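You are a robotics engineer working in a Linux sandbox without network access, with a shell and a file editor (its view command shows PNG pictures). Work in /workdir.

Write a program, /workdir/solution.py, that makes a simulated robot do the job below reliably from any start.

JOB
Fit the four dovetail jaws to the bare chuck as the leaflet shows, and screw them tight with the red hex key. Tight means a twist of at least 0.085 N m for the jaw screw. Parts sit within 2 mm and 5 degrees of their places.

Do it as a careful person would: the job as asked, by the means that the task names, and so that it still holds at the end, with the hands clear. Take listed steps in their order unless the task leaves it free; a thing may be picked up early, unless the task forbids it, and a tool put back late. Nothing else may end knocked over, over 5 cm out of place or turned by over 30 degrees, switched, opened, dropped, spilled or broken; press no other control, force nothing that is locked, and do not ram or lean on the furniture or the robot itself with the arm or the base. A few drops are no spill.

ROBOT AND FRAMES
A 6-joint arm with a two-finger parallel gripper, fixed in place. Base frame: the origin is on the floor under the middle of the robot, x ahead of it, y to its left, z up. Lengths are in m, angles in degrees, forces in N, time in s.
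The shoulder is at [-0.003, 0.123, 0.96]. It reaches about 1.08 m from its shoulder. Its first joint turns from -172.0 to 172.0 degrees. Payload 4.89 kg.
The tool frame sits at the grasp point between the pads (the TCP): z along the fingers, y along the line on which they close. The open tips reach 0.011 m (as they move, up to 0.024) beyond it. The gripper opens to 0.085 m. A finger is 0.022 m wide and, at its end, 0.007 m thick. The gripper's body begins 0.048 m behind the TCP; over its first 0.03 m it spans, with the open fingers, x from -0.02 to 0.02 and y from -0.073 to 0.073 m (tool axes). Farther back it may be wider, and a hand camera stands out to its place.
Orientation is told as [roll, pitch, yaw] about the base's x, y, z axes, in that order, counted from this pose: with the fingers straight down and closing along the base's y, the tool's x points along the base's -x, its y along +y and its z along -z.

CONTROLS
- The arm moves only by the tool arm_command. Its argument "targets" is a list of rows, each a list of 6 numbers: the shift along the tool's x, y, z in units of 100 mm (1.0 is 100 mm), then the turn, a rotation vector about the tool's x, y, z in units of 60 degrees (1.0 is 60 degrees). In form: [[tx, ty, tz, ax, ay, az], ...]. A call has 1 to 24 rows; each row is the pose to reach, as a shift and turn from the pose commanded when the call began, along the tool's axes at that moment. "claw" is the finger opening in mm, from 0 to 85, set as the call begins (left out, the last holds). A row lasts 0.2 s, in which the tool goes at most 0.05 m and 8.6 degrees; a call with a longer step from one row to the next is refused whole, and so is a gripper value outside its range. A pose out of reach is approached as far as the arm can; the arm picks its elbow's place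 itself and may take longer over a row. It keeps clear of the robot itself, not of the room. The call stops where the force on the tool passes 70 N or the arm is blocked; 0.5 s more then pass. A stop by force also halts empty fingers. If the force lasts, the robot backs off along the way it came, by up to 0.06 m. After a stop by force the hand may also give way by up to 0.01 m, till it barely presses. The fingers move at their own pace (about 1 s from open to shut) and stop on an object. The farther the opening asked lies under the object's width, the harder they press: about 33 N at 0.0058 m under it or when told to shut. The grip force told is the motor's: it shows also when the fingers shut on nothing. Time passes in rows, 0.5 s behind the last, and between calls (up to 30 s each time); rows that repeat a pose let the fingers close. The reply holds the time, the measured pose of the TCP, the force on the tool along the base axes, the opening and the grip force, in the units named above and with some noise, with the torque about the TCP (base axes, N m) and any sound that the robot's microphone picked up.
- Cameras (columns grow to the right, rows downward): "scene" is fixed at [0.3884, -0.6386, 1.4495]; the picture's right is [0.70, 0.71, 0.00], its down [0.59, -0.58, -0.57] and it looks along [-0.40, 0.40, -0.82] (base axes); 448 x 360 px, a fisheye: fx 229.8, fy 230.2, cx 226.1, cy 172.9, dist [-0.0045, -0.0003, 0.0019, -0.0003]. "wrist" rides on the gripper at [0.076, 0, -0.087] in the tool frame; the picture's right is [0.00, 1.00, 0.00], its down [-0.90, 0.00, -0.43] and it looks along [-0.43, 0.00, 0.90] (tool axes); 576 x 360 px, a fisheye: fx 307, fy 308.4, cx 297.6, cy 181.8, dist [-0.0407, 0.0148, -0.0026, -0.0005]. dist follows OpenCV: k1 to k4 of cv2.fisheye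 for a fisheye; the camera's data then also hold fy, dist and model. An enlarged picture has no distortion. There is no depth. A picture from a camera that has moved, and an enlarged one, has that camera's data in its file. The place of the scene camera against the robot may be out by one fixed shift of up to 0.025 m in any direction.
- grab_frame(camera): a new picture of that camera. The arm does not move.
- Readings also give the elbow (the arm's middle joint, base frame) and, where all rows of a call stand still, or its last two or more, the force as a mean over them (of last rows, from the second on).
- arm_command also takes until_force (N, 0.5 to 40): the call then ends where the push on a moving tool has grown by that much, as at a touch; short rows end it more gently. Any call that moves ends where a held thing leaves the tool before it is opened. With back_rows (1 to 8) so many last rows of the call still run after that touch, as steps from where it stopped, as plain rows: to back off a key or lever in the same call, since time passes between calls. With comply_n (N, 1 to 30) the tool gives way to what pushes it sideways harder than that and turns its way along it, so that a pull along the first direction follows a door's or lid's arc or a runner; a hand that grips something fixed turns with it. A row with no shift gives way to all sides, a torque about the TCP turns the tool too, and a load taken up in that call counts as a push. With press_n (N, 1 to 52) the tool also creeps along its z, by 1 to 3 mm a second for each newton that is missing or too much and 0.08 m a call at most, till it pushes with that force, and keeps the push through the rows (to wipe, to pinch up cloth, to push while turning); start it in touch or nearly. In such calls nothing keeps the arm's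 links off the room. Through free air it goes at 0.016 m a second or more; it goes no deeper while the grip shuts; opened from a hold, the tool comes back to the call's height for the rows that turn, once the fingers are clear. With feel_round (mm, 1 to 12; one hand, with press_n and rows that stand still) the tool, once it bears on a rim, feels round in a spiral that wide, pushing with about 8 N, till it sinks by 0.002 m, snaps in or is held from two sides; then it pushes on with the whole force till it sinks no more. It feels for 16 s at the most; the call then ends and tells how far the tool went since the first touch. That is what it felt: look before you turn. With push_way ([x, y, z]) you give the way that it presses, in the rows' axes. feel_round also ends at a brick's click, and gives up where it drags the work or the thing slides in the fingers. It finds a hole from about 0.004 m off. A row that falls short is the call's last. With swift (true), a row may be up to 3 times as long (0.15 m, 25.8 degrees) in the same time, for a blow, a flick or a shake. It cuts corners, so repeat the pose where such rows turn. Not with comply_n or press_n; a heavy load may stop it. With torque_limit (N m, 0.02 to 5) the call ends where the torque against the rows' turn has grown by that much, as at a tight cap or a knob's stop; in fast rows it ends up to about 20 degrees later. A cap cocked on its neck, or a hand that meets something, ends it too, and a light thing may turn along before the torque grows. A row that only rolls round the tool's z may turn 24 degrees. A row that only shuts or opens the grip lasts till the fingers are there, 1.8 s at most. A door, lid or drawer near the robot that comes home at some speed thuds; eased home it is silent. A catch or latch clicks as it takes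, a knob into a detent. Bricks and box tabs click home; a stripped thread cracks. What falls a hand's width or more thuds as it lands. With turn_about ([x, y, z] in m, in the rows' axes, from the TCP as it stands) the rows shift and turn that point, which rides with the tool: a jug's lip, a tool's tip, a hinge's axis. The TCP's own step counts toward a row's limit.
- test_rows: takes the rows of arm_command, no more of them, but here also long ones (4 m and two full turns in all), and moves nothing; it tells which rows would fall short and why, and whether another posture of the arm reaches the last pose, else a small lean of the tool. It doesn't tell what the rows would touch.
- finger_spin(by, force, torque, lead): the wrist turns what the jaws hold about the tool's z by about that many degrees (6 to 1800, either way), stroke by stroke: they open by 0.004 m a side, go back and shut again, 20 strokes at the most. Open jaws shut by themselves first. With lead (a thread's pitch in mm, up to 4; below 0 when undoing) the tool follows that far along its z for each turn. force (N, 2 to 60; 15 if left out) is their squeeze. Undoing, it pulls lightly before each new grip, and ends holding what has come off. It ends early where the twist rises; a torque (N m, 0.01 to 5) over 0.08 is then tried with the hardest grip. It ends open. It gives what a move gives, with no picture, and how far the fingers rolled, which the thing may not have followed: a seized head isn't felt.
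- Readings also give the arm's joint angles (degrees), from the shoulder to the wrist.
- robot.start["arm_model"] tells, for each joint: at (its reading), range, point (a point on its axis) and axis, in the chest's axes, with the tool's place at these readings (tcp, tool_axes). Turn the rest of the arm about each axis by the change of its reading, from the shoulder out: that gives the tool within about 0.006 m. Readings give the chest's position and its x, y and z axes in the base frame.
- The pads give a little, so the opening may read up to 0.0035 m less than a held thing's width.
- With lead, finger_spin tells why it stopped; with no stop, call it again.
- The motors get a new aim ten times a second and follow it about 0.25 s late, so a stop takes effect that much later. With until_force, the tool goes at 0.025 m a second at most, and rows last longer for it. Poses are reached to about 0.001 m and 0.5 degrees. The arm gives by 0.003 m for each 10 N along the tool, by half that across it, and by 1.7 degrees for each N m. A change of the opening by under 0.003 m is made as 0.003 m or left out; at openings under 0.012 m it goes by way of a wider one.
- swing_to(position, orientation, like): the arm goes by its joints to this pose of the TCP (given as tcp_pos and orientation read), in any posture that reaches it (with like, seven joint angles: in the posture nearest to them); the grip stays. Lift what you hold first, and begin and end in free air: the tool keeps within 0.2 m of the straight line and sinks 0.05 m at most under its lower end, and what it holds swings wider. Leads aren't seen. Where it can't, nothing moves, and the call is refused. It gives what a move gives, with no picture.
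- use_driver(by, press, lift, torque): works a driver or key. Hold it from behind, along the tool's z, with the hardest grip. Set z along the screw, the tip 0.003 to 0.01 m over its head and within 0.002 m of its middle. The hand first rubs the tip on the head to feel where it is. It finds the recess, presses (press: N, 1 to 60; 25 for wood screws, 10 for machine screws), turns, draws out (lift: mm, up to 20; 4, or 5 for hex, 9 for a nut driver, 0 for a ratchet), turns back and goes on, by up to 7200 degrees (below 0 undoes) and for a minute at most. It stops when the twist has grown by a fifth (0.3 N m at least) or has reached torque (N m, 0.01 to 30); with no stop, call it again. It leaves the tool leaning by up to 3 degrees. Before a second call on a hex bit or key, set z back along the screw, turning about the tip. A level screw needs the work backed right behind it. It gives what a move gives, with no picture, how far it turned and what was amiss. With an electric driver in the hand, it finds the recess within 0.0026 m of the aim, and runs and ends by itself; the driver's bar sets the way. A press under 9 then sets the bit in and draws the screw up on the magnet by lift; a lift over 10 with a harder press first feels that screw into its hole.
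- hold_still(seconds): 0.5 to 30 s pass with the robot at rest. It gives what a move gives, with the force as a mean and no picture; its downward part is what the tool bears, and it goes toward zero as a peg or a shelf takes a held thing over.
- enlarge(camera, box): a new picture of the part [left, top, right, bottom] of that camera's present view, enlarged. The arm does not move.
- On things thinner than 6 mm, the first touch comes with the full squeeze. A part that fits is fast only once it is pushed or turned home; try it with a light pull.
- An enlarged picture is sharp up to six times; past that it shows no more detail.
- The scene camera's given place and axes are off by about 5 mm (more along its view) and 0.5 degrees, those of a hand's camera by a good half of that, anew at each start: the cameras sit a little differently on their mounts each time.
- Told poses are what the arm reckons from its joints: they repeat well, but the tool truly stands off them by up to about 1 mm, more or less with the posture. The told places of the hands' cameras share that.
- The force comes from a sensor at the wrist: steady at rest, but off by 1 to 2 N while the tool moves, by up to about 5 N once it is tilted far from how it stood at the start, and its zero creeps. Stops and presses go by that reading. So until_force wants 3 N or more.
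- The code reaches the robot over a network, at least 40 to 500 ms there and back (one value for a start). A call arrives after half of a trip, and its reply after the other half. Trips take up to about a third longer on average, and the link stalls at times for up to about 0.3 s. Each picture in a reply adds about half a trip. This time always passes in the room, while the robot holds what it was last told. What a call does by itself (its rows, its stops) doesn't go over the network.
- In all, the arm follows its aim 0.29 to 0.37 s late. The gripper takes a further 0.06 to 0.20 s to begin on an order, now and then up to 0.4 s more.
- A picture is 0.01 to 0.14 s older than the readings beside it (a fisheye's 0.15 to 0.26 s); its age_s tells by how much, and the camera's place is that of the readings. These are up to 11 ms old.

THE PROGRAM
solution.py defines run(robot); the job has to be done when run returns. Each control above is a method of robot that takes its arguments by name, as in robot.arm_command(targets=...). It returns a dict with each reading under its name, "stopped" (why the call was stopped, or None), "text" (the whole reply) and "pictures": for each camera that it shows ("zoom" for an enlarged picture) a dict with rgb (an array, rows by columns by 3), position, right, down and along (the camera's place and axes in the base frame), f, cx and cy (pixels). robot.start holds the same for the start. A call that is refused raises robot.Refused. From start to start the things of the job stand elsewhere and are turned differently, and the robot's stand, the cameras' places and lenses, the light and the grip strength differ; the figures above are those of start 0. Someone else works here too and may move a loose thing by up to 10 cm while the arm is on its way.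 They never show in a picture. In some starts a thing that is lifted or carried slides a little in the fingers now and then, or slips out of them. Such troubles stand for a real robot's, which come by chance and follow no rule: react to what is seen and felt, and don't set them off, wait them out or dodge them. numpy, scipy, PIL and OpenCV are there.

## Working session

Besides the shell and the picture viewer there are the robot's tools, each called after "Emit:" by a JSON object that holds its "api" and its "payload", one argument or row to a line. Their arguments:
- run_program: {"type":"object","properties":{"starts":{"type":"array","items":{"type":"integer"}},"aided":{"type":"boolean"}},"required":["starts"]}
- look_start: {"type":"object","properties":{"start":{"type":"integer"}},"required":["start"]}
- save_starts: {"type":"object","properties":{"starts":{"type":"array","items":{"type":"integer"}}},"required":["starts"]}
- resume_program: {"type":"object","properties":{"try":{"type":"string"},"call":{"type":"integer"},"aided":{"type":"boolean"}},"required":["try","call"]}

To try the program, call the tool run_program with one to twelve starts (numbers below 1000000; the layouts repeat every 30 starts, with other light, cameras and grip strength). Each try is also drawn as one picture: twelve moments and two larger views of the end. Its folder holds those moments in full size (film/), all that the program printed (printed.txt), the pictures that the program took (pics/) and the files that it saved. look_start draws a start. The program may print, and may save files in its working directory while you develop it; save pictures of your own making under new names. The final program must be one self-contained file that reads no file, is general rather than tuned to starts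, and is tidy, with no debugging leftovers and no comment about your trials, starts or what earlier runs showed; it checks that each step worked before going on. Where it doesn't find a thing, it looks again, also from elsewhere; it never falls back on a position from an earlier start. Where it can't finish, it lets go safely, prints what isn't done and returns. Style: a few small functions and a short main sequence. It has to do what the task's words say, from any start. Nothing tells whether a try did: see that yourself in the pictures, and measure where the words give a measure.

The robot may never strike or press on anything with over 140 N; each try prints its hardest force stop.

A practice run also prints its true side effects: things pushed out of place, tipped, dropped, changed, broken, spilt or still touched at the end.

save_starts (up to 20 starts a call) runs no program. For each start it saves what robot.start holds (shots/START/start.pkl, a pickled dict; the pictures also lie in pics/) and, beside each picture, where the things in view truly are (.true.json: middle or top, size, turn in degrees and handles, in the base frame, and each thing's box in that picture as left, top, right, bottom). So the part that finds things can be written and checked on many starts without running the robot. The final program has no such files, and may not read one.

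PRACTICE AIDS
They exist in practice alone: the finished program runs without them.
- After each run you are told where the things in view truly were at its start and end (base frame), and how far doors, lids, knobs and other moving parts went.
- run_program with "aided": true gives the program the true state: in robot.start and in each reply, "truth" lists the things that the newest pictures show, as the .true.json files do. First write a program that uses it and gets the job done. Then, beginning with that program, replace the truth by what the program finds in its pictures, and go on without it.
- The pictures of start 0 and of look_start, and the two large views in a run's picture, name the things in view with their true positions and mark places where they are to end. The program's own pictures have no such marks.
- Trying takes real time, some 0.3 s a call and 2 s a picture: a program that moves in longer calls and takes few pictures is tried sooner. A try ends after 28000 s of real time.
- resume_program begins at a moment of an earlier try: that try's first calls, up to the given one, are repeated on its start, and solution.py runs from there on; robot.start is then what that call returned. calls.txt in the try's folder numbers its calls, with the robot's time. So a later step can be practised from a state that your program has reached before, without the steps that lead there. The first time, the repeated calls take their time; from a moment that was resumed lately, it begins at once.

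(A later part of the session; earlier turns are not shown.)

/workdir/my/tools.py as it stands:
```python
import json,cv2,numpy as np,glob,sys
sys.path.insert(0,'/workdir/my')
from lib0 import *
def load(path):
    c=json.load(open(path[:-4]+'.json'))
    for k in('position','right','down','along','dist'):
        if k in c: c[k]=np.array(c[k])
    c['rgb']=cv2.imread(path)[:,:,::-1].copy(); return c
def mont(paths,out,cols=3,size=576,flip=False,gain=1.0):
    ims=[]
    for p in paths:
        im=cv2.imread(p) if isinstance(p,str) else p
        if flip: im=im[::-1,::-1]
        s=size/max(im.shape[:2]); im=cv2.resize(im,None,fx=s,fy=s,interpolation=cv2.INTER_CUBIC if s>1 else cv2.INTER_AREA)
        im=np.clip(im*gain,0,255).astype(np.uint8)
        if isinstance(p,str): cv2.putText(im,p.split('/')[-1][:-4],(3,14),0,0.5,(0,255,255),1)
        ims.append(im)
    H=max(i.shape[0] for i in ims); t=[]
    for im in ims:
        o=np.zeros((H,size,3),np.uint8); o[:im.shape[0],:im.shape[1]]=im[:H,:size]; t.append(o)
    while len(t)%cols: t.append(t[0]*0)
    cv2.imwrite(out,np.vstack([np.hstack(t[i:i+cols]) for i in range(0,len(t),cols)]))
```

```bash
cd /workdir; cat src/b_job.py
```

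```text
def read_jaw(view, near):
    """The jaw that stands on the bench near that place, or None."""
    fits = []
    for start in range(0, 360, 90):
        _, guess = spot(view, pose(*near[:2], BENCH_Z + 0.012), 0.06, 0.0015, jaw_pattern, GREY,
                        range(start, start + 90, 6))[0]
        fits.append(refine([view], JAW, None, guess @ pose(-0.0335, 0, -0.012), (5, 5, 0, 0, 0, 10), (4, 3, 2, 1.5, 1, 0.8)))
    jaw, share, _ = max(fits, key=lambda fit: fit[1])
    dbg("read_jaw", [round(f[1], 2) for f in fits], jaw)  #D
    return jaw if share > 0.55 else None


def middle(jaw):
    return placed(jaw, (0.0335, 0, 0.013))


# ---------------------------------------------------------------- moving

def posture(tool):
    """The arm's heading, the angle of its last joint and its stretch from shoulder to wrist."""
    wrist = placed(tool, (0, 0, -0.242)) - (0.06, 0, 0.96)
    swing = heading(wrist) - np.degrees(np.arcsin(0.133 / max(0.133, norm(wrist[:2]))))
    side = pose(yaw=swing)[:3, 1]
    outward = np.cross(tool[:3, 2], side)
    stretch = norm(wrist - 0.133 * side - 0.1 * outward / norm(outward))
    return swing, heading((-outward @ tool[:3, 0], outward @ tool[:3, 1])), stretch


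def raised(frame, height):
    return pose(z=height) @ frame


class Hand:
    def __init__(self, robot):
        self.robot, self.camera_error = robot, np.eye(4)
        self.note(robot.start)

    def note(self, reply):
        self.pose = pose(*reply["tcp_pos"], *reply["orientation"]) @ DOWN
        self.width = reply["grip_width"] / MM
        return reply

    def send(self, steps, **options):
        rows = [[*step[:3, 3] * 10, *Rotation.from_matrix(step[:3, :3]).as_rotvec(degrees=True) / 60] for step in steps]
        return self.note(self.robot.arm_command(targets=np.array(rows).tolist(), **options))["stopped"]

    def path(self, goal):
        """Steps along the straight line to the goal that turn the way the last joint can go."""
        (swing, twist, _), (end_swing, end_twist, _) = posture(self.pose), posture(goal)
        turn, shift = end_twist - end_swing - twist + swing, inv(self.pose) @ goal
        lean = Rotation.from_matrix((shift @ pose(yaw=-turn))[:3, :3]).as_rotvec()
        count = int(max(norm(shift[:3, 3]) / 0.04, (abs(turn) + np.degrees(norm(lean))) / 8)) + 1
        for share in np.arange(1, count + 1) / count:
            step = pose(*shift[:3, 3] * share, yaw=turn * share)
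            step[:3, :3] = Rotation.from_rotvec(lean * share).as_matrix() @ step[:3, :3]
            yield step

    def move(self, goal, within=4, **options):
        """Goes to the goal through free air, to so many mm."""
        for _ in range(4):
            steps = list(self.path(goal))[:20]
            stopped = self.send(steps + steps[-1:], **options)
            if stopped:
                raise Mishap(stopped)
            if distance(self.pose, goal) < within * MM:
                return
        if distance(self.pose, goal) > 4 * MM:
            raise Mishap("the arm fell short")

    def touch(self, goal, force=5):
        """Goes towards the goal; tells whether something was in the way."""
        return bool(self.send(list(self.path(goal)), until_force=force))

    def press(self, force, **options):
        return self.send([np.eye(4)] * 4, press_n=force, **options)

    def grip(self, opening):
        self.send([np.eye(4)], claw=opening)

    def look(self, at=None, half=0.05):
        """The whole picture, or an enlargement of what lies within half of a point."""
        if at is None:
            return View(self.robot.grab_frame(camera="wrist")["pictures"]["wrist"], self.pose, self.camera_error)
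        start = View(self.robot.start["pictures"]["wrist"], pose(*self.robot.start["tcp_pos"], *self.robot.start["orientation"]) @ DOWN, np.eye(4))
        point = placed(inv(start.told) @ start.tool @ inv(self.pose), at[:3])
        reach = np.clip(half / norm(point) * start.lens["f"], 48, 180)
        u, v = np.clip(pixels(start.lens, point), reach, np.array(start.image.shape[1::-1]) - reach)
        frame = [int(u - reach), int(v - reach), int(u + reach), int(v + reach)]
        return View(self.robot.enlarge(camera="wrist", box=frame)["pictures"]["zoom"], self.pose, self.camera_error)


def distance(a, b):
    """How far apart two poses are, at the worst of a few points 0.05 m from the origin."""
    points = np.vstack([np.zeros(3), 0.05 * np.eye(3)])
    return norm(placed(a, points) - placed(b, points), axis=1).max()


# ---------------------------------------------------------------- the workplace

def find_chuck(hand):
    """Looks round from above for the cross of dark slides; x points away from the robot."""
    x, y, _ = hand.pose[:3, 3]
    for ahead, yaw in itertools.product((0, 0.15), (0, 35, -35, 70, -70)):
        hand.move(pose(x + ahead, y, 1.15, yaw=yaw) @ DOWN, claw=85)
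        for score, guess in spot(hand.look(), pose(x, y, SLIDE_Z), 0.9, 0.003, cross_pattern, DARK, range(0, 90, 6), 2):
            if score > 0.66:
                view = hand.look(guess[:3, 3], 0.08)
                _, guess = spot(view, guess, 0.06, 0.001, cross_pattern, DARK, range(-6, 7, 2))[0]
                chuck, share, _ = refine([view], SLIDES, DARK, guess, (5, 5, 0, 0, 0, 3), (4, 2.5, 1.5, 1))
                dbg("find_chuck", score, share, chuck)  #D
                if share > 0.55:
                    return chuck @ pose(yaw=90 * round((heading(chuck[:, 3]) - heading(chuck[:, 0])) / 90))
    raise Mishap("the chuck is not to be seen")


def calibrate(hand, chuck):
    """Measures the chuck, and with it how the camera sits on the hand, from five sides."""
    views = []
    for x, y, z, yaw in ((-0.04, 0.06, 0.15, 0), (-0.04, -0.06, 0.15, 0), (0, 0, 0.06, 0), (0, 0, 0.06, -90), (0, 0, 0.06, 90)):
        hand.move(chuck @ pose(x, y, z, yaw=yaw) @ DOWN)
        views.append(hand.look(chuck[:3, 3], 0.07))
        if len(views) == 1:
            chuck = spot(views[0], chuck, 0.06, 0.001, cross_pattern, DARK, range(-4, 5))[0][1]
    chuck, share, error = refine(views, SLIDES, DARK, chuck, (5, 5, 0, 0, 0, 3, 3, 3, 4, 0.4, 0.4, 0.4), (9, 6, 4, 2.5, 1.5, 1, 0.8))
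    dbg("calibrate", share, chuck, error)  #D
    if share < 0.6:
        raise Mishap("the chuck could not be measured")
    hand.camera_error = error
    return chuck


class Bench:
    """What stands round the chuck. Its frame lies on the floor under the chuck."""

    def __init__(self, hand, chuck):
        self.hand, self.frame = hand, raised(chuck, -SLIDE_Z)
        self.jaws, self.key = [], None
        self.left, self.leaflet = 0.2, (0, 0.2)

    def overview(self, x, y=0.03):
        self.travel(self.frame @ pose(x, y, 1.10) @ DOWN, claw=85)
        return self.hand.look()

    def measure_limits(self, view):
        """Finds the bench's edge by the wall, and the foot of the leaflet."""
        grid = square(0.34, 0.004)
        x, y = grid[:, 0, 0], grid[0, :, 1]
        colours, seen = view.from_above(raised(self.frame, BENCH_Z), grid)
        wood = abs(colours @ GREY - np.median((colours @ GREY)[seen])) < 0.25
        self.left = y[np.cumsum(wood[abs(x) < 0.12].mean(0) - 0.5).argmax()]
        feet = x[np.cumsum(wood[:, abs(y) < 0.1] - 0.2, 0).argmax(0)]
        self.leaflet = theilslopes(feet, y[abs(y) < 0.1])[:2]
        dbg("limits", self.left, self.leaflet)  #D

    def find_jaws(self, view):
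        """Adds the loose jaws that this overview shows."""
        for score, guess in spot(view, self.frame @ pose(-0.04, 0.04, BENCH_Z + 0.013), 0.3, 0.003, jaw_pattern, GREY,
                                 range(0, 360, 15), 10):
            x, y, _ = placed(inv(self.frame), guess[:3, 3])
            free = (abs(x) > 0.065 or abs(y) > 0.085) and x < np.polyval(self.leaflet, y) - 0.005 and y < self.left
            if score > 0.5 and free and all(norm(middle(jaw) - guess[:3, 3]) > 0.025 for jaw in self.jaws):
                jaw = read_jaw(self.hand.look(guess[:3, 3]), guess[:3, 3])
                if jaw is not None and all(norm(middle(jaw) - middle(other)) > 0.02 for other in self.jaws):
                    self.jaws.append(jaw)

    def find_key(self, view):
        score, guess = spot(view, raised(self.frame, RACKED_KEY_Z - 0.005), 0.33, 0.003, handle_pattern, RED, range(0, 180, 6))[0]
        if score > 0.6:
            key = read_key(self.hand.look(guess[:3, 3], 0.06), guess[:3, 3])
            if key is not None:
                self.key = key @ pose(yaw=180 * (key[:3, 1] @ self.frame[:3, 0] > 0))     # y points along the rack

    def survey(self, jaws):
        """Looks from more and more places until the key and so many loose jaws are found."""
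        self.jaws, self.key = [], None
        for index, place in enumerate(((0, 0.03), (-0.18, 0.03), (-0.1, 0.14), (0, -0.12), (-0.2, -0.1))):
            view = self.overview(*place)
            if index == 0:
                self.measure_limits(view)
            if self.key is None:
                self.find_key(view)
            if len(self.jaws) < jaws:
                self.find_jaws(view)
            if len(self.jaws) >= jaws and self.key is not None:
                return

    def clearance(self, centres, radii, but=None):
        """The least distance of some balls from the wall, the leaflet and the things on the bench."""
        posts = [(self.frame, 0, 0, 0.053, 0.843), (self.frame, 0, 0, 0.093, 0.752)]
        for jaw in self.jaws:
            if jaw is not but:
                posts += [(jaw, 0.035, 0, 0.033, 0.751), (jaw, 0.024, 0.009, 0.011, 0.767), (jaw, 0.024, -0.009, 0.011, 0.767)]
        if self.key is not None and self.key is not but:
            posts += [(self.key, x, 0, 0.014, RACKED_KEY_Z) for x in (-0.024, 0, 0.024)]
            posts += [(self.key, 0, y, 0.034, 0.775) for y in np.arange(0, 0.21, 0.025)]
        x, y, z = placed(inv(self.frame), centres).T
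        gaps = [self.left + 0.02 - y, np.polyval(self.leaflet, y) + 0.36 * (z - BENCH_Z) - x]
        gaps += [np.maximum(norm(centres[:, :2] - placed(frame, (px, py, 0))[:2], axis=1) - radius, z - top)
                 for frame, px, py, radius, top in posts]
        return np.min(np.array(gaps) - radii)

    def awkwardness(self, tool, opening, but=None):
        """0 for a pose with room to spare, growing as it nears a limit; infinite past one."""
        balls = [(0, 0, -75, 38), (0, 0, -120, 40), (0, 0, -170, 45), (0, 0, -240, 60), (76, 0, -100, 30), (40, 0, -110, 30)]
        for side in (-1, 1):
            balls += [(x, side * (opening / 2 + 3.5), 19, 5) for x in (-7, 7)] + [(0, side * 45, -55, 22)]
            balls += [(0, side * (opening / 2 + 8), -2, 12), (0, side * (opening / 2 + 18), -25, 16)]
        balls = np.array(balls) * MM
        room = min(self.clearance(placed(at, balls[:, :3]), balls[:, 3], but) for at in (tool, tool @ pose(z=-LOOK)))
        _, twist, stretch = posture(tool)
        spare = 0.812 - max(stretch, posture(raised(tool, 0.05))[2], posture(raised(tool, 0.11))[2] - 0.005)
        if room < 0 or spare < 0 or abs(twist) > 160:
            return np.inf
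        return 10 * max(0, 1 - room / 0.015) ** 2 + 5 * max(0, 1 - spare / 0.015) ** 2 + abs(twist) / 300

    def inward(self, tool, height):
        """The nearest place above this pose where the hand can turn freely."""
        x, y, z = placed(inv(self.frame), tool[:3, 3])
        x, y = min(x, np.polyval(self.leaflet, y) - 0.07), min(y, self.left - 0.1)
        result = tool.copy()
        result[:3, 3] = placed(self.frame, (x, y, max(z, height)))
        result[:2, 3] *= min(1, 0.9 / norm(result[:2, 3]))
        return result

    def travel(self, goal, height=0.90, within=4, **options):
        """Goes up, across at this height at least, and down to the goal."""
        here = self.hand.pose
        for stop in (raised(here, max(0, height - 0.02 - here[2, 3])), self.inward(here, height), self.inward(goal, height),
                     raised(goal, max(0, height - 0.02 - goal[2, 3]))):
            if min(distance(stop, self.hand.pose), distance(stop, goal)) > 0.015:
                self.hand.move(stop, **options)
        self.hand.move(goal, within, **options)


def read_key(view, near):
    _, guess = spot(view, pose(*near[:2], RACKED_KEY_Z - 0.006), 0.06, 0.001, handle_pattern, RED, range(0, 180, 4))[0]
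    key, share, _ = refine([view], HANDLE, RED, raised(guess, 0.006), (5, 5, 0, 0, 0, 5), (4, 2.5, 1.5, 1))
    dbg("read_key", share, key)  #D
    return key if share > 0.5 else None


# ---------------------------------------------------------------- jaws

def jaw_grasps():
    """Tool poses on a jaw, with the opening, the width held and the lean: across its wall or by the wall's ends."""
    for (turn, opening, width), lean in itertools.product(((90, 24, 12.7), (-90, 24, 12.7), (0, 50, 37), (180, 50, 37)),
                                                          (0, -8, 8, -16, 16, -24, 24, -32, 32)):
        tips = pose(0.0238, 0, 0.0145 + 0.011 * np.sin(np.radians(abs(lean))), yaw=turn) @ DOWN @ pose(pitch=lean)
        yield Grasp(tips @ pose(z=-0.0243), opening, width, lean)


def fits_directly(grasp, seat):
    return grasp.lean == 0 and grasp.opening == 24 and abs(posture(seat @ grasp.pose)[1]) < 150


def plan_jaw(bench, seat, jaws):
    """The easiest jaw to take, the grasp on it and what that costs."""
    return min(((bench.awkwardness(jaw @ grasp.pose, grasp.opening, jaw) + abs(grasp.lean) / 8 + grasp.opening / 24
                 + 3 * (not fits_directly(grasp, seat)), jaw, grasp) for jaw in jaws for grasp in jaw_grasps()),
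               key=lambda plan: plan[0])


def take_jaw(hand, bench, seat):
    """Lifts a loose jaw; gives the grasp and the jaw's pose in the hand."""
    if not bench.jaws:
        raise Mishap("no loose jaw is to be seen")
    cost, jaw, grasp = plan_jaw(bench, seat, bench.jaws)
    dbg("plan", cost, jaw, grasp.opening, grasp.lean, posture(jaw @ grasp.pose))  #D
    if cost == np.inf:
        raise Mishap("no jaw can be reached")
    bench.travel(jaw @ grasp.pose @ pose(z=-LOOK), claw=grasp.opening + 15)
    bench.jaws = [other for other in bench.jaws if other is not jaw]
    seen = read_jaw(hand.look(middle(jaw)), middle(jaw))
    if seen is None or distance(seen, jaw) > 0.01:
        raise Mishap("the jaw is not where it was")
    hand.move(seen @ grasp.pose @ pose(z=-0.025), 0.6, claw=grasp.opening)
    if hand.touch(seen @ grasp.pose, 8):
        raise Mishap("the fingers met something")
    hand.grip(0)
    if abs(hand.width - grasp.width) > 3.5:
        raise Mishap("the fingers did not close on the jaw")
    held = inv(hand.pose) @ seen
    hand.move(raised(hand.pose, 0.1))
    return grasp, held


def held_jaw(hand, held):
    """Measures a jaw in the fingers by the edges that they leave in sight."""
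    x, y, _ = placed(held, JAW[:, :3]).T
    shape = JAW[(x > 0.013) | (abs(y) < 0.005)]
    view = hand.look(middle(hand.pose @ held), 0.045)
    jaw, share, _ = max((refine([view], shape, None, hand.pose @ held @ pose(yaw=yaw), (2, 3, 1, 1, 0.5, 5)) for yaw in (0, -4, 4)),
                        key=lambda fit: fit[1])
    dbg("held_jaw", share, inv(held) @ inv(hand.pose) @ jaw, jaw)  #D
    return inv(hand.pose) @ jaw if share > 0.5 else None


def park_jaw(hand, bench, seat, grasp, held):
    """Sets the held jaw down on a free patch of the bench, turned so that it can be fitted from there."""
    options = []
    for x, y, turn in itertools.product(np.arange(-0.2, 0.13, 0.04), np.arange(-0.08, 0.17, 0.04), (0, -60, 60)):
        jaw = bench.frame @ pose(x, y, BENCH_Z, yaw=heading((inv(bench.frame) @ seat)[:, 0]) + turn) @ pose(-0.0335)
        room = bench.clearance(middle(jaw)[None] - (0, 0, 0.01), 0.035)
        if room > 0.01:
            options.append((bench.awkwardness(jaw @ inv(held), grasp.opening) + abs(turn) / 100 - 50 * min(room, 0.04), jaw))
    _, jaw = min(options, key=lambda option: option[0])
    bench.travel(raised(jaw @ inv(held), 0.025))
    hand.touch(raised(jaw @ inv(held), -0.006))
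    hand.grip(grasp.opening)
    hand.move(raised(hand.pose, 0.06))
    bench.jaws.append(jaw)


def seat_jaw(hand, bench, seat, held):
    """Lowers the held jaw onto its slide and pin and presses it home; tells whether it went down."""
    for _ in range(3):
        bench.travel(raised(seat @ inv(held), 0.016), 0.87)
        held = held_jaw(hand, held)
        if held is None:
            return False
        home = seat @ inv(held)
        hand.move(raised(home, 0.008), 0.4)
        hand.touch(raised(home, -0.003), 4)
        dbg("touch", inv(home) @ hand.pose)  #D
        if hand.pose[2, 3] > home[2, 3] + 1.5 * MM:
            hand.press(12, feel_round=3)
            dbg("felt", inv(home) @ hand.pose)  #D
        hand.press(20)
        dbg("pressed", inv(home) @ hand.pose)  #D
        if hand.pose[2, 3] < home[2, 3] + 1.5 * MM:
            return True
        hand.move(raised(hand.pose, 0.016))
    return False


def jaw_is_seated(hand, seat):
    jaw, share, _ = refine([hand.look(middle(seat))], JAW, None, seat, (2, 2, 3, 3, 3, 3))
    dbg("seated", share, inv(seat) @ jaw)  #D
    return share > 0.5 and distance(jaw, seat) < 2.5 * MM


def fit_jaw(hand, bench, seat):
    grasp, held = take_jaw(hand, bench, seat)
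    while not fits_directly(grasp, seat):
        park_jaw(hand, bench, seat, grasp, held)
        grasp, held = take_jaw(hand, bench, seat)
    measured = held_jaw(hand, held)
    held = held if measured is None else measured
    if not seat_jaw(hand, bench, seat, held):
        park_jaw(hand, bench, seat, grasp, held)
        raise Mishap("the jaw did not go down")
    hand.grip(20)
    hand.move(raised(hand.pose, 0.07))
    if not jaw_is_seated(hand, seat):
        dbg("NOT SEATED")  #D


# ---------------------------------------------------------------- screws

def read_screw(view, guess, reach, slack):
    score, guess = spot(view, raised(guess, -0.002), reach + 0.009, 0.0005, head_pattern, DARK)[0]
    screw, share, _ = refine([view], HEAD, DARK, raised(guess, 0.002), slack, (2, 1.2, 0.8))
    dbg("read_screw", score, share, screw)  #D
    return screw if score > 0.6 and share > 0.5 else None


def set_screw(hand, bench, seat, index):
    hole = seat @ pose(0.040, 0, 0.011)
    # The pads sit outward of the screw, to pass the jaw's wall.
    aim = min((pose(yaw=turn) @ pose(side * 0.005, 0, 0.019) @ DOWN for turn, side in ((180, -1), (0, 1))),
              key=lambda grasp: abs(posture(hole @ grasp)[1]) + 60 * (grasp[0, 0] < 0))
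    held = inv(aim) @ pose(yaw=0)
    guess = bench.key @ pose(0, 0.0535 + 0.046 * (3 - index), RACKED_SCREW_Z - RACKED_KEY_Z, yaw=90 + 180 * (aim[0, 0] < 0))
    bench.travel(guess @ aim @ pose(z=-0.06), claw=20)
    screw = read_screw(hand.look(guess[:3, 3], 0.025), guess, 0.012, (3, 3))
    if screw is None:
        raise Mishap("the screw is not where it was")
    hand.move(screw @ aim @ pose(z=-0.012), 0.4)
    if hand.touch(screw @ aim, 8):
        raise Mishap("the fingers met something")
    hand.grip(0)
    if abs(hand.width - 9.7) > 2:
        raise Mishap("the fingers did not close on the screw")
    held = inv(hand.pose) @ screw
    held[1, 3] = 0
    hand.move(raised(hand.pose, 0.025))
    hand.look(placed(hand.pose, held[:3, 3]), 0.02)  #D
    entry = raised(hole, 0.018) @ inv(held)
    bench.travel(raised(entry, 0.004), 0.91, 0.4)
    hand.look(placed(hand.pose, held[:3, 3]), 0.02)  #D
    hand.touch(raised(entry, -0.011), 3)
    dbg("touch", inv(entry) @ hand.pose)  #D
    if hand.pose[2, 3] > entry[2, 3] - 0.006:
        hand.press(5, feel_round=2.5)
        dbg("felt", inv(entry) @ hand.pose)  #D
    hand.grip(17)
    hand.move(raised(hand.pose, 0.03))
    read_screw(hand.look(hole[:3, 3], 0.025), raised(hole, 0.010), 0.004, (2, 2, 2))


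# ---------------------------------------------------------------- key

def take_key(hand, bench):
    grasps = [pose(z=-0.008, yaw=turn) @ DOWN @ pose(roll=lean) for turn in (0, 180) for lean in (0, -2, 2, -4, 4, -6, 6, -8, 8)]
    costs = [bench.awkwardness(bench.key @ grasp, 30, bench.key) + 40 * np.arccos(-grasp[2, 2]) for grasp in grasps]
    grasp = grasps[np.argmin(costs)]
    dbg("key plan", np.array(costs), posture(bench.key @ grasp))  #D
    bench.travel(bench.key @ grasp @ pose(z=-0.07), 0.92, claw=45)
    key = read_key(hand.look(bench.key[:3, 3], 0.06), bench.key[:3, 3])
    if key is None:
        raise Mishap("the key is not where it was")
    bench.key = key = key @ pose(yaw=180 * (key[:3, 0] @ bench.key[:3, 0] < 0))
    hand.move(key @ grasp @ pose(z=-0.04), 0.5, claw=30)
    if hand.touch(key @ grasp, 8):
        raise Mishap("the fingers met something")
    hand.grip(0)
    if abs(hand.width - 15.6) > 2.5:
        raise Mishap("the fingers did not close on the key")
    home = hand.pose
    hand.move(raised(home, 0.05))
    return home


def tighten(hand, bench, seat):
    head = seat @ pose(0.040, 0, 0.021)
    above = pose(*head[:2, 3], head[2, 3] + 0.098 + 0.005, yaw=heading(bench.frame[:, 0]) + 90) @ DOWN
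    bench.travel(above, 0.975, 0.5)
    hand.look(head[:3, 3], 0.02)  #D
    for _ in range(5):
        reply = hand.note(hand.robot.use_driver(by=2000, press=10, lift=5, torque=0.15))
        if reply["stopped"]:
            break
        tip = placed(hand.pose, (0, 0, 0.098))
        hand.move(pose(*tip, yaw=heading(-hand.pose[:, 0])) @ DOWN @ pose(z=-0.098))
    hand.look(head[:3, 3], 0.02)  #D
    hand.move(hand.pose @ pose(z=-0.025))


def return_key(hand, bench, home):
    bench.travel(raised(home, 0.035), 0.975, 0.5)
    hand.look(placed(hand.pose, (0, 0, 0.1)), 0.02)  #D
    hand.touch(raised(home, -0.002), 4)
    dbg("key touch", inv(home) @ hand.pose)  #D
    if hand.pose[2, 3] > home[2, 3] + 0.004:
        hand.press(6, feel_round=4)
        dbg("key felt", inv(home) @ hand.pose)  #D
    hand.grip(30)
    hand.move(hand.pose @ pose(z=-0.06))


# ---------------------------------------------------------------- the job

def run(robot):
    hand = Hand(robot)
    chuck = calibrate(hand, find_chuck(hand))
    bench = Bench(hand, chuck)
    seats = [chuck @ pose(z=-0.003, yaw=yaw) for yaw in (-90, 90, 0, 180)]
    bench.survey(4)
    for index, seat in enumerate(seats):
        for _ in range(3):
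            try:
                fit_jaw(hand, bench, seat)
                break
            except Mishap as mishap:
                print("jaw", index, mishap)
                hand.grip(24)
                bench.survey(4 - index)
    bench.survey(0)
    for index, seat in enumerate(seats):
        try:
            set_screw(hand, bench, seat, index)
        except Mishap as mishap:
            print("screw", index, mishap)
            hand.grip(20)
            bench.survey(0)
    home = take_key(hand, bench)
    for seat in seats:
        tighten(hand, bench, seat)
    return_key(hand, bench, home)
    bench.overview(-0.1)
```

```bash
cd /workdir; cat src/z_debug.py; for f in my/lg.py my/pv.py my/off.py my/t7.py my/t6.py my/show.py; do echo "#### $f"; cat $f; done; ls runs shots | head -80
```

```text
# ================= development only
_LOG = open("log.txt", "w")
_T = [0.0, 0]


def _fmt(a):
    if isinstance(a, np.ndarray) and a.shape == (4, 4):
        return "<" + " ".join(f"{v:.1f}" for v in np.r_[a[:3, 3] * 1000, Rotation.from_matrix(a[:3, :3]).as_euler("xyz", degrees=True)]) + ">"
    if isinstance(a, (float, np.floating)):
        return f"{a:.3f}"
    if isinstance(a, (tuple, list, np.ndarray)):
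        return "(" + " ".join(_fmt(v) for v in a) + ")"
    return str(a)


def dbg(*a):
    _LOG.write(f"## {_T[1]} t{_T[0]:.0f} " + " ".join(_fmt(v) for v in a) + "\n"); _LOG.flush()


class _Spy:
    def __init__(s, r):
        s._r = r; s.start = r.start; s.Refused = r.Refused

    def __getattr__(s, name):
        def call(**kw):
            rep = getattr(s._r, name)(**kw); _T[1] += 1
            k = {a: b for a, b in kw.items() if a != "targets"}
            if "targets" in kw: k["n"] = len(kw["targets"])
            line = f"{_T[1]} {name[:3]} {k}"
            if "tcp_pos" in rep:
                _T[0] = rep["time"]
                line += f" t{rep['time']:.1f} p{rep['tcp_pos']} o{rep['orientation']} F{rep['wrist_force']} T{rep['wrist_torque']} w{rep['grip_width']} g{rep['grasp_force']} j6 {rep['joint angles'][-1]}"
                extra = [l for l in rep["text"].split("\n") if not l.startswith(("time", "tcp_pos", "orientation", "wrist_", "grip_w", "grasp_f", "joint", "elbow", "chest", "truth"))]
                if extra: line += " !! " + " | ".join(extra)
            elif rep.get("truth"):
                line += " " + "; ".join(f"{t['name'].split()[-1]} {t['centre']} y{t['yaw']} t{t['tilt']} z{t['foot_top_z']}" for t in rep["truth"]
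                                        if "centre" in t and t["name"] in ("dovetail jaw", "jaw screw", "red hex key", "screw rack"))
            _LOG.write(line + "\n"); _LOG.flush()
            return rep
        return call


_run = run


def run(robot):
    import traceback
    try:
        _run(_Spy(robot))
    except Exception:
        dbg(traceback.format_exc()); print(traceback.format_exc()[-600:])
#### my/lg.py
import sys,re
run,a,b=sys.argv[1],int(sys.argv[2]),int(sys.argv[3]); W=int(sys.argv[4]) if len(sys.argv)>4 else 260
import glob; run=glob.glob('/workdir/runs/'+run+'*')[0] if not '_' in run else '/workdir/runs/'+run
for l in open(run+'/log.txt'):
    m=re.match(r'(## )?(\d+)',l)
    if m and a<=int(m[2])<=b:
        l=re.sub(r'mean force: \[[^]]*\]( \| )?','',l); l=l.replace('the force on the tool changed by as much as was asked; the commanded pose now lies on the row\'s line, as far along as the tool got','TOUCH')
        l=re.sub(r"'camera': 'wrist',? ?|'box': \[[^]]*\]",'',l); l=l.replace(', ',',').replace("'",'').replace(' !! \n','\n')
        print(l.rstrip()[:W])
#### my/pv.py
import sys,re,os,glob
sys.path.insert(0,'/workdir/my')
from tools import *
def picmap(run):
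    calls=[int(l.split()[0]) for l in open(run+'/log.txt') if re.match(r'\d+ (enl|gra)',l)]
    pics=[p for p in sorted(glob.glob(run+'/pics/*.png'),key=lambda p:int(os.path.basename(p).split('_')[0])) if not os.path.basename(p).startswith('000')]
    return dict(zip(calls,pics[-len(calls):]))
def rundir(r): return glob.glob('/workdir/runs/'+r+'*')[0] if not '_' in r else '/workdir/runs/'+r
if __name__=='__main__':
    # pv.py cols size run:a-b run:c,d
    cols,size=int(sys.argv[1]),int(sys.argv[2]); ims=[]
    for spec in sys.argv[3:]:
        r,cs=spec.split(':'); m=picmap(rundir(r))
        for c in cs.split(','):
            a,b=(c.split('-')*2)[:2] if '-' in c else (c,c)
            for k in m:
                if int(a)<=k<=int(b):
                    im=cv2.imread(m[k]); im=np.clip(im*(110/max(60,im.mean())),0,255).astype(np.uint8); cv2.putText(im,f"{r.split('start')[-1]}:{k}",(4,26),0,0.9,(0,255,255),2); ims.append(im)
    mont(ims,'/workdir/my/v.png',cols=cols,size=size)
#### my/off.py
import sys; sys.path.insert(0,'/workdir/my'); sys.path.insert(0,'/workdir/src')
from show import D,mont,load,pickle,glob
from a_vision import *
def T(v):
    t=np.eye(4); t[:3,:3]=v['R']; t[:3,3]=v['p']; return t
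def V(v,err=np.eye(4)): return View(v['zoom'],T(v),err)
def six(t): return np.r_[t[:3,3]*1000,Rotation.from_matrix(t[:3,:3]).as_euler('xyz',degrees=True)]
def draw(view,thing,shape,gain=1.5,crop=None):
    im=np.clip(view.lens['rgb'][:,:,::-1]*gain,0,255).astype(np.uint8).copy()
    cam=inv(thing)@view.pose
    facing = np.sum((cam[:2, 3] - shape[:, :2]) * shape[:, 4:], 1) > 0
    P=np.column_stack([shape[:, :2], np.where(facing, shape[:, 3], shape[:, 2])])
    u,v=pixels(view.lens,placed(inv(cam),P))
    for a,b in zip(u,v): cv2.circle(im,(int(a*16),int(b*16)),12,(0,255,0),-1,cv2.LINE_AA,4)
    if crop:
        h=int(max(np.ptp(u),np.ptp(v))*crop); a,b=int((u.max()+u.min())/2),int((v.max()+v.min())/2)
        im=im[max(0,b-h):b+h,max(0,a-h):a+h]
    return im
np.set_printoptions(suppress=True,precision=2,linewidth=200)
#### my/t7.py
from off import *
from pv import picmap
import re
def runview(run,call,err):
    run='/workdir/runs/'+run; m=picmap(run); tool=None
    for l in open(run+'/log.txt'):
        k=re.match(r'(\d+) .* p(\[.*?\]) o(\[.*?\])',l)
        if k and int(k[1])<call: tool=pose(*eval(k[2]),*eval(k[3]))@DOWN
    return View(load(m[call]),tool,err)
def logged(run,tag,call=None):
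    out=[]
    for l in open('/workdir/runs/'+run+'/log.txt'):
        if l.startswith('##') and l.split()[3]==tag and (call is None or int(l.split()[1])==call):
            out.append([pose(*(np.array(v.split(),float)*[MM,MM,MM,1,1,1])) for v in re.findall('<(.*?)>',l)])
    return out
if __name__=='__main__':
    R='013_start5'; ch,err=logged(R,'calibrate')[0]; ims=[]
    SCREW=np.vstack([HEAD,outline(arc(0,2.6,0,360),-18,-18,1)])
    for c,x in((246,-5),(253,-5),(297,5),(303,5)):
        v=runview(R,c,err); g=v.tool@pose(x*MM,0,.019)@DOWN
        cam=inv(g)@v.pose; 
        sh=SCREW[(abs(SCREW[:,5])<.75)&((SCREW[:,2]>-.01)|(SCREW[:,4]*cam[0,3]>0))]
        t,s,_=refine([v],sh,DARK,g,(2,2,.5,0,2),(2,1.2,.8)); print(c,round(s,2),six(inv(v.tool)@t@DOWN),six(t))
        ims.append(draw(v,t,sh))
    for c in (48,70):
        v=runview(R,c,err); seat=ch@pose(z=-.003,yaw=-90 if c==48 else 90)
        t,s,_=refine([v],JAW,None,seat,(2,2,0,0,0,3)); print(c,s,six(inv(seat)@t)); ims.append(draw(v,t,JAW))
    for c in (253,258,350):
        v=runview(R,c,err); seat=ch@pose(z=-.003,yaw=-90)
        t,s,_=refine([v],JAW,None,seat,(2,2,0,0,0,1)); print(c,s,six(inv(seat)@t)); ims.append(draw(v,seat,JAW))
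    mont(ims,'v.png',cols=5,size=384)
#### my/t6.py
from off import *
import os; os.chdir('/tmp')
exec(open('/workdir/solution.py').read())
CAL=pickle.load(open('/workdir/my/cal.pkl','rb'))
for s in CAL:
    ch,err=CAL[s]; d=D(s); b=Bench(None,ch)
    w=V([v for v in d if v['tag']=='overB'][0],err); b.measure_limits(w)
    tr={tuple(t['centre']):t for v in d for t in v['truth'] if t['name']=='dovetail jaw'}
    b.jaws=[pose(*t['centre'][:2],.74,yaw=t['yaw'])@pose(-.0335) for t in tr.values()]
    key=[t for v in d for t in v['truth'] if t['name']=='red hex key'][0]
    k=pose(*key['centre'][:2],.85,yaw=key['yaw']); b.key=k@pose(yaw=180*(k[:3,1]@ch[:3,0]>0))
    v=d[-1]; print(s,round(b.left,3),np.array(b.leaflet),'post',np.array(posture(T(v))),v['j'][0],v['j'][-1])
    for j in b.jaws:
        print('    ',six(inv(ch)@j@pose(.0335))[[0,1,5]].round(),[ (round(float(c),1),g.opening,g.lean) for c,_,g in (plan_jaw(b,ch@pose(z=-.003,yaw=y),[j]) for y in (-90,90,0))])
    grasps = [pose(z=-0.008, yaw=turn) @ DOWN @ pose(roll=lean) for turn in (0, 180) for lean in (0, -2, 2, -4, 4, -6, 6, -8, 8)]
    print('   key',np.array([b.awkwardness(b.key @ g, 30, b.key) + 40 * np.arccos(-g[2, 2]) for g in grasps]).round(1))
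#### my/show.py
import sys; sys.path.insert(0,'/workdir/my')
from tools import *
import pickle
def D(s):
    p={0:'runs/005_start0',1:'runs/011_start1'}.get(s,f'runs/012_start{s}')
    return pickle.load(open('/workdir/'+p+'/data.pkl','rb'))
runs:
002_start1
003_start0
004_start0
005_start0
006_start0
007_start0
008_start0
009_start1
009_start10
009_start13
009_start15
009_start16
009_start17
009_start19
009_start2
009_start3
009_start5
009_start7
009_start9
010_start1
011_start1
012_start10
012_start13
012_start15
012_start16
012_start17
012_start2
012_start3
012_start5
012_start7
012_start9
013_start5

shots:
0
1
10
11
12
13
14
15
16
17
18
19
2
3
4
5
6
7
8
9
```

View /workdir/start0/pics/000_scene.png

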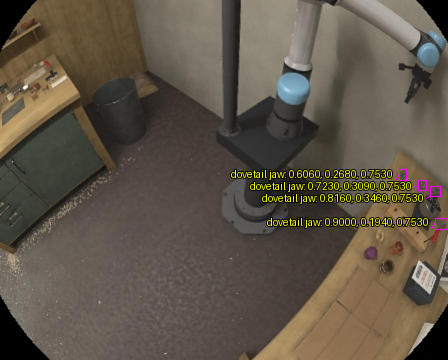

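```bash
cd /workdir; ls runs/013_start5 runs/013_start5/film; cat runs/013_start5/printed.txt | head -40; python3 my/lg.py 013 335 420 230 | head -120
```

```text
runs/013_start5:
calls.txt
film
film.png
log.txt
pics
printed.txt
solution.py

runs/013_start5/film:
00_0s.png
01_26s.png
02_62s.png
03_85s.png
04_122s.png
05_154s.png
06_219s.png
07_271s.png
08_389s.png
09_480s.png
10_796s.png
11_912s.png
jaw 2 the jaw did not go down
jaw 2 the arm fell short
jaw 2 the arm fell short
jaw 3 no loose jaw is to be seen
jaw 3 no loose jaw is to be seen
jaw 3 no loose jaw is to be seen
335 enl {} jaw [1.018,0.472,0.753] y-50.0 t0 z[0.74,0.767]; jaw [0.944,0.266,0.753] y-61.0 t0 z[0.74,0.767]; jaw [0.78,0.192,0.829] y-90.0 t0 z[0.815,0.842]; jaw [1.008,0.121,0.754] y128.0 t117 z[0.729,0.78]; screw [0.78,0.186,0.8
## 335 t459 read_key 0.989 <900.6 20.0 850.0 0.0 0.0 84.3>
336 arm {claw: 30,n: 2} t461.4 p[0.9002,0.02,0.8826] o[0.0,0.0,-95.8] F[-0.7,-0.1,0.4] T[0.03,-0.12,0.01] w0.0305 g0.1 j6 88.0
337 arm {claw: 30,n: 2} t462.6 p[0.9013,0.02,0.8818] o[0.0,0.0,-95.8] F[-0.4,0.0,0.0] T[0.0,-0.09,0.02] w0.0305 g0.0 j6 88.0
338 arm {claw: 30,n: 2} t463.9 p[0.9006,0.0199,0.8822] o[0.0,0.0,-95.3] F[-0.5,-0.4,0.3] T[0.03,-0.09,0.01] w0.0305 g0.1 j6 87.5
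339 arm {until_force: 8,n: 2} t466.4 p[0.9003,0.0201,0.842] o[0.0,0.0,-95.8] F[-0.6,-0.1,0.1] T[-0.02,-0.11,0.02] w0.0305 g0.0 j6 88.0
340 arm {claw: 0,n: 1} t467.9 p[0.9003,0.0201,0.8419] o[0.0,0.0,-95.8] F[-0.7,-0.1,0.1] T[0.0,-0.15,0.02] w0.0156 g21.7 j6 88.0
341 arm {n: 3} t469.4 p[0.9005,0.0199,0.8915] o[0.0,0.0,-95.8] F[-0.5,-0.4,-1.0] T[0.04,-0.09,-0.01] w0.0156 g21.9 j6 88.0
342 arm {n: 3} t470.9 p[0.9009,0.02,0.9554] o[0.0,0.0,-95.8] F[-0.2,-0.4,-1.1] T[0.02,-0.04,0.0] w0.0156 g21.6 j6 88.0
343 arm {n: 2} t472.2 p[0.8994,0.0203,0.975] o[0.0,0.0,-95.8] F[-0.2,-0.3,-0.7] T[0.03,-0.04,-0.02] w0.0156 g22.3 j6 88.0
344 arm {n: 21} t477.3 p[0.8004,0.1572,0.9745] o[0.0,0.0,59.0] F[-0.4,-0.7,-0.7] T[0.11,-0.08,0.0] w0.0156 g21.6 j6 -57.3
345 arm {n: 5} t479.2 p[0.7813,0.1847,0.9756] o[0.0,-0.1,90.1] F[-0.2,-0.4,-0.1] T[0.05,-0.05,0.0] w0.0156 g21.3 j6 -86.1
346 arm {n: 2} t480.5 p[0.7807,0.1845,0.955] o[0.0,-0.1,90.1] F[-0.6,-0.5,-0.3] T[0.05,-0.12,0.0] w0.0156 g22.2 j6 -86.1
347 arm {n: 2} t481.8 p[0.7817,0.1837,0.9386] o[0.0,0.5,89.6] F[-0.5,-0.4,-0.2] T[0.04,-0.07,0.01] w0.0156 g22.2 j6 -85.5
348 arm {n: 2} t483.1 p[0.7806,0.1846,0.9387] o[0.0,-0.1,90.1] F[-0.3,-0.3,-0.1] T[0.02,-0.05,0.01] w0.0156 g21.5 j6 -86.1
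349 arm {n: 2} t484.4 p[0.7809,0.1847,0.9394] o[0.0,-0.1,90.1] F[-0.5,-0.3,-0.3] T[0.02,-0.1,0.01] w0.0156 g22.3 j6 -86.1
350 enl {} jaw [1.018,0.472,0.753] y-50.0 t0 z[0.74,0.767]; jaw [0.944,0.266,0.753] y-61.0 t0 z[0.74,0.767]; jaw [0.78,0.192,0.829] y-90.0 t0 z[0.815,0.842]; jaw [1.008,0.121,0.754] y128.0 t117 z[0.729,0.78]; screw [0.78,0.186,0.8
351 use {by: 2000,press: 10,lift: 5,torque: 0.15} t541.0 p[0.7792,0.1855,0.9359] o[0.1,-0.5,-133.8] F[-0.2,-0.7,-0.9] T[0.08,-0.05,-0.01] w0.0156 g22.0 j6 138.0 !! turned: 570.0
352 arm {n: 2} t542.3 p[0.778,0.184,0.9362] o[0.0,0.2,-133.8] F[-0.3,-0.5,-0.8] T[0.07,-0.08,0.01] w0.0156 g22.0 j6 137.7
353 use {by: 2000,press: 10,lift: 5,torque: 0.15} t593.9 p[0.7789,0.1851,0.939] o[0.2,-1.4,-138.0] F[0.0,-0.4,-0.9] T[0.06,-0.04,-0.01] w0.0156 g22.4 j6 142.4 !! turned: 409.0
354 arm {n: 2} t595.2 p[0.7771,0.1836,0.9391] o[-0.1,0.0,-138.0] F[-0.4,-0.2,-0.7] T[0.0,-0.07,0.01] w0.0156 g21.9 j6 141.9
355 use {by: 2000,press: 10,lift: 5,torque: 0.15} t643.6 p[0.7798,0.1842,0.9331] o[0.3,-2.7,-64.2] F[0.0,0.9,0.8] T[0.0,-0.09,-0.25] w0.0161 g21.7 j6 68.9 !! turned: 215.0 | stopped: the twist has grown
356 enl {} jaw [1.018,0.472,0.753] y-50.0 t0 z[0.74,0.767]; jaw [0.944,0.266,0.753] y-61.0 t0 z[0.74,0.767]; jaw [0.78,0.192,0.829] y-90.0 t0 z[0.815,0.842]; jaw [1.008,0.121,0.754] y128.0 t117 z[0.729,0.78]; screw [0.78,0.186,0.8
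357 arm {n: 2} t645.1 p[0.7799,0.1853,0.9587] o[0.3,-2.7,-62.7] F[-0.7,-0.7,-0.9] T[0.06,-0.1,0.01] w0.0161 g22.0 j6 67.5
358 arm {n: 2} t646.4 p[0.7797,0.1854,0.9745] o[0.3,-2.7,-62.7] F[-0.4,-0.7,-1.0] T[0.07,-0.09,-0.02] w0.0161 g22.0 j6 67.5
359 arm {n: 21} t651.5 p[0.7807,0.2635,0.9746] o[0.0,-0.2,89.8] F[-0.4,-0.5,-0.9] T[0.05,-0.08,-0.01] w0.0161 g21.8 j6 -79.8
360 arm {n: 2} t652.8 p[0.7811,0.2656,0.9551] o[-0.1,0.3,90.2] F[-0.5,-0.3,-0.7] T[0.03,-0.09,0.0] w0.0161 g21.4 j6 -80.0
361 arm {n: 2} t654.1 p[0.7816,0.264,0.9394] o[0.0,-0.2,89.7] F[-0.4,-0.6,-0.8] T[0.06,-0.08,0.01] w0.0161 g22.0 j6 -79.7
362 arm {n: 2} t655.4 p[0.7803,0.2648,0.9391] o[-0.1,0.3,90.2] F[-0.2,-0.5,-0.5] T[0.07,-0.07,0.01] w0.0161 g21.2 j6 -80.0
363 arm {n: 2} t656.7 p[0.781,0.2643,0.939] o[0.0,-0.2,89.7] F[-0.7,0.1,-0.5] T[-0.03,-0.12,-0.01] w0.0161 g22.3 j6 -79.7
364 enl {} jaw [1.018,0.472,0.753] y-50.0 t0 z[0.74,0.767]; jaw [0.944,0.266,0.753] y-61.0 t0 z[0.74,0.767]; jaw [0.78,0.192,0.829] y-90.0 t0 z[0.815,0.842]; jaw [1.008,0.121,0.754] y128.0 t117 z[0.729,0.78]; screw [0.78,0.186,0.8
365 use {by: 2000,press: 10,lift: 5,torque: 0.15} t720.1 p[0.7797,0.2632,0.9197] o[0.1,-2.8,2.6] F[-0.5,-0.3,-0.6] T[0.11,-0.19,0.0] w0.0161 g21.9 j6 7.5 !! turned: 150.0 | stopped: the bit has found no recess
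366 enl {} jaw [1.018,0.472,0.753] y-50.0 t0 z[0.74,0.767]; jaw [0.944,0.266,0.753] y-61.0 t0 z[0.74,0.767]; jaw [0.78,0.192,0.829] y-90.0 t0 z[0.815,0.842]; jaw [1.008,0.121,0.754] y128.0 t117 z[0.729,0.78]; screw [0.78,0.186,0.8
367 arm {n: 2} t721.7 p[0.7782,0.2628,0.9451] o[0.1,-2.8,2.4] F[-0.7,-0.6,-1.0] T[0.08,-0.14,-0.01] w0.0161 g21.8 j6 7.6
368 arm {n: 2} t723.0 p[0.7786,0.2627,0.9751] o[0.1,-2.8,2.4] F[-0.9,-0.4,-0.7] T[0.04,-0.17,-0.01] w0.0161 g22.0 j6 7.6
369 arm {n: 13} t726.4 p[0.8215,0.2249,0.9751] o[0.0,0.0,90.1] F[-0.5,-0.1,-0.2] T[0.01,-0.09,-0.01] w0.0161 g21.3 j6 -83.4
370 arm {n: 2} t727.7 p[0.8205,0.2247,0.9552] o[-0.1,0.0,90.0] F[-0.2,-0.1,-0.5] T[-0.01,-0.04,0.01] w0.0161 g21.5 j6 -83.3
371 arm {n: 2} t729.0 p[0.8204,0.2248,0.9417] o[0.0,0.0,90.0] F[-0.7,-0.1,5.7] T[0.0,0.09,0.0] w0.0161 g21.5 j6 -83.3
372 arm {n: 2} t730.3 p[0.8212,0.2244,0.9416] o[0.1,-0.2,90.1] F[-2.2,0.8,10.4] T[0.05,0.16,0.0] w0.0161 g22.0 j6 -83.4
373 arm {n: 2} t731.6 p[0.8213,0.2242,0.9416] o[-0.1,-0.3,90.1] F[-2.3,1.2,15.6] T[0.12,0.13,-0.01] w0.0161 g22.1 j6 -83.5
374 arm {n: 2} t732.9 p[0.8217,0.225,0.9417] o[0.0,0.3,89.7] F[-2.4,1.0,20.4] T[0.06,0.04,-0.02] w0.0161 g21.9 j6 -82.9
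375 enl {} jaw [1.018,0.472,0.753] y-50.0 t0 z[0.74,0.767]; jaw [0.944,0.266,0.753] y-61.0 t0 z[0.74,0.767]; jaw [0.78,0.192,0.829] y-90.0 t0 z[0.815,0.842]; jaw [1.008,0.121,0.754] y128.0 t117 z[0.729,0.78]; screw [0.78,0.186,0.8
376 use {by: 2000,press: 10,lift: 5,torque: 0.15} t796.0 p[0.8208,0.2246,0.9409] o[-0.5,-1.8,-3.3] F[-0.8,-0.5,-0.2] T[0.03,-0.16,-0.01] w0.0161 g22.0 j6 10.3 !! turned: 0.0 | stopped: the bit has found no recess
377 enl {} jaw [1.018,0.472,0.753] y-50.0 t0 z[0.74,0.767]; jaw [0.944,0.266,0.753] y-61.0 t0 z[0.74,0.767]; jaw [0.78,0.192,0.829] y-90.0 t0 z[0.815,0.842]; jaw [1.008,0.121,0.754] y128.0 t117 z[0.729,0.78]; screw [0.78,0.186,0.8
378 arm {n: 2} t797.6 p[0.8195,0.2245,0.966] o[-0.5,-1.8,-3.3] F[-0.8,-0.2,-0.8] T[-0.02,-0.16,-0.03] w0.0161 g21.6 j6 10.3
379 arm {n: 13} t801.1 p[0.7415,0.2245,0.9756] o[0.0,-0.3,90.0] F[0.0,-0.2,-0.8] T[0.02,-0.04,-0.02] w0.0161 g21.6 j6 -82.6
380 arm {n: 2} t802.4 p[0.7409,0.2248,0.9551] o[-0.1,0.2,90.0] F[-0.3,-0.3,-0.7] T[0.01,-0.07,0.0] w0.0161 g22.1 j6 -82.4
381 arm {n: 2} t803.6 p[0.741,0.2248,0.9412] o[-0.1,0.2,90.0] F[-1.0,0.0,4.0] T[-0.04,-0.02,0.0] w0.0161 g21.5 j6 -82.4
382 arm {n: 2} t805.1 p[0.7416,0.2241,0.9414] o[0.1,-0.1,89.9] F[-0.7,-0.4,9.8] T[-0.04,0.02,0.0] w0.0161 g21.8 j6 -82.5
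383 arm {n: 2} t806.4 p[0.7412,0.2248,0.9414] o[-0.2,0.2,89.9] F[-1.2,-1.1,13.4] T[-0.16,-0.06,0.02] w0.0161 g21.6 j6 -82.3
384 arm {n: 2} t807.7 p[0.7414,0.2249,0.9412] o[-0.1,-0.1,89.9] F[-0.8,-0.2,18.4] T[-0.07,-0.07,0.0] w0.0161 g21.8 j6 -82.5
385 enl {} jaw [1.018,0.472,0.753] y-50.0 t0 z[0.74,0.767]; jaw [0.944,0.266,0.753] y-61.0 t0 z[0.74,0.767]; jaw [0.78,0.192,0.829] y-90.0 t0 z[0.815,0.842]; jaw [1.008,0.121,0.754] y128.0 t117 z[0.729,0.78]; screw [0.78,0.186,0.8
386 use {by: 2000,press: 10,lift: 5,torque: 0.15} t870.9 p[0.7436,0.2201,0.9386] o[0.9,-1.7,43.9] F[-0.4,-0.2,-0.9] T[0.01,-0.12,-0.01] w0.0161 g22.0 j6 -37.4 !! turned: 0.0 | stopped: the bit has slid off the head
387 enl {} jaw [1.018,0.472,0.753] y-50.0 t0 z[0.74,0.767]; jaw [0.944,0.266,0.753] y-61.0 t0 z[0.74,0.767]; jaw [0.78,0.192,0.829] y-90.0 t0 z[0.815,0.842]; jaw [1.008,0.121,0.754] y128.0 t117 z[0.729,0.78]; screw [0.78,0.186,0.8
388 arm {n: 2} t872.5 p[0.7435,0.2192,0.964] o[0.9,-1.7,43.9] F[-0.2,0.0,-0.9] T[-0.01,-0.06,-0.02] w0.0161 g22.1 j6 -37.5
389 arm {n: 19} t877.2 p[0.9001,0.0198,0.9743] o[0.0,-0.1,-95.8] F[-0.3,-0.3,-0.9] T[0.01,-0.08,0.03] w0.0161 g21.4 j6 88.0
390 arm {n: 2} t878.5 p[0.9002,0.0211,0.9558] o[0.0,-0.1,-95.7] F[-0.4,-0.4,-0.4] T[0.05,-0.11,0.01] w0.0161 g22.4 j6 88.0
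391 arm {n: 3} t880.0 p[0.9002,0.0206,0.8767] o[0.0,-0.1,-95.7] F[-0.2,-0.1,-0.2] T[0.0,-0.08,0.01] w0.0161 g22.2 j6 88.0
392 arm {n: 2} t881.3 p[0.9004,0.0194,0.8766] o[-0.1,0.4,-95.7] F[-0.5,-0.2,-0.6] T[0.0,-0.12,0.0] w0.0161 g21.8 j6 87.8
393 arm {n: 2} t882.6 p[0.9,0.0199,0.8768] o[0.0,-0.1,-96.2] F[-0.5,-0.2,-0.3] T[0.0,-0.12,0.01] w0.0161 g21.7 j6 88.5
394 arm {n: 2} t883.9 p[0.9,0.0199,0.8766] o[0.0,-0.1,-95.7] F[-0.3,-0.2,-0.5] T[0.01,-0.08,-0.01] w0.0161 g21.8 j6 88.0
395 enl {} jaw [1.018,0.472,0.753] y-50.0 t0 z[0.74,0.767]; jaw [0.944,0.266,0.753] y-61.0 t0 z[0.74,0.767]; jaw [0.78,0.192,0.829] y-90.0 t0 z[0.815,0.842]; jaw [1.008,0.121,0.754] y128.0 t117 z[0.729,0.78]; screw [0.78,0.186,0.8
396 arm {until_force: 4,n: 1} t885.4 p[0.9003,0.02,0.8752] o[0.1,-0.1,-95.7] F[0.2,-0.3,0.7] T[0.03,-0.1,0.01] w0.0161 g22.1 j6 88.0 !! stopped in row 1: TOUCH
## 396 t885 key touch <-0.1 0.0 -33.3 -0.1 -0.1 -0.1>
397 arm {press_n: 6,feel_round: 4,n: 4} t902.9 p[0.8997,0.0198,0.8729] o[0.8,0.1,-96.8] F[1.4,-1.0,6.6] T[0.07,-0.3,-0.04] w0.0161 g21.4 j6 89.0 !! the tool went since the first touch: [-0.0003,-0.0002,-0.0025]
## 397 t903 key felt <-0.4 -0.6 -31.0 -0.8 0.1 1.0>
398 arm {claw: 30,n: 1} t904.8 p[0.8996,0.0198,0.8729] o[0.8,0.1,-96.8] F[-0.4,-0.1,-0.4] T[0.02,-0.08,-0.01] w0.03 g0.1 j6 89.0
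399 arm {n: 3} t906.3 p[0.899,0.0197,0.9294] o[0.2,0.0,-95.7] F[-0.3,-0.5,-0.7] T[0.04,-0.1,-0.01] w0.03 g0.0 j6 87.9
400 arm {n: 2} t907.6 p[0.899,0.0199,0.9326] o[0.7,0.1,-96.7] F[-0.6,-0.5,-0.4] T[0.03,-0.11,0.0] w0.03 g0.0 j6 88.8
401 arm {claw: 85,n: 14} t911.3 p[0.6812,0.255,1.1007] o[-0.1,-0.1,-0.1] F[-0.1,-0.4,-0.3] T[0.03,-0.05,-0.01] w0.0852 g0.1 j6 10.9
402 gra {} jaw [1.018,0.472,0.753] y-50.0 t0 z[0.74,0.767]; jaw [0.944,0.266,0.753] y-61.0 t0 z[0.74,0.767]; jaw [0.78,0.192,0.829] y-90.0 t0 z[0.815,0.842]; jaw [1.008,0.121,0.754] y128.0 t117 z[0.729,0.78]; screw [0.704,0.386,0.
```

```bash
cd /workdir; python3 my/pv.py 4 400 013:335,350,356,364,366,375,395,246,253,258,297,303
```

```text
(no output)
```

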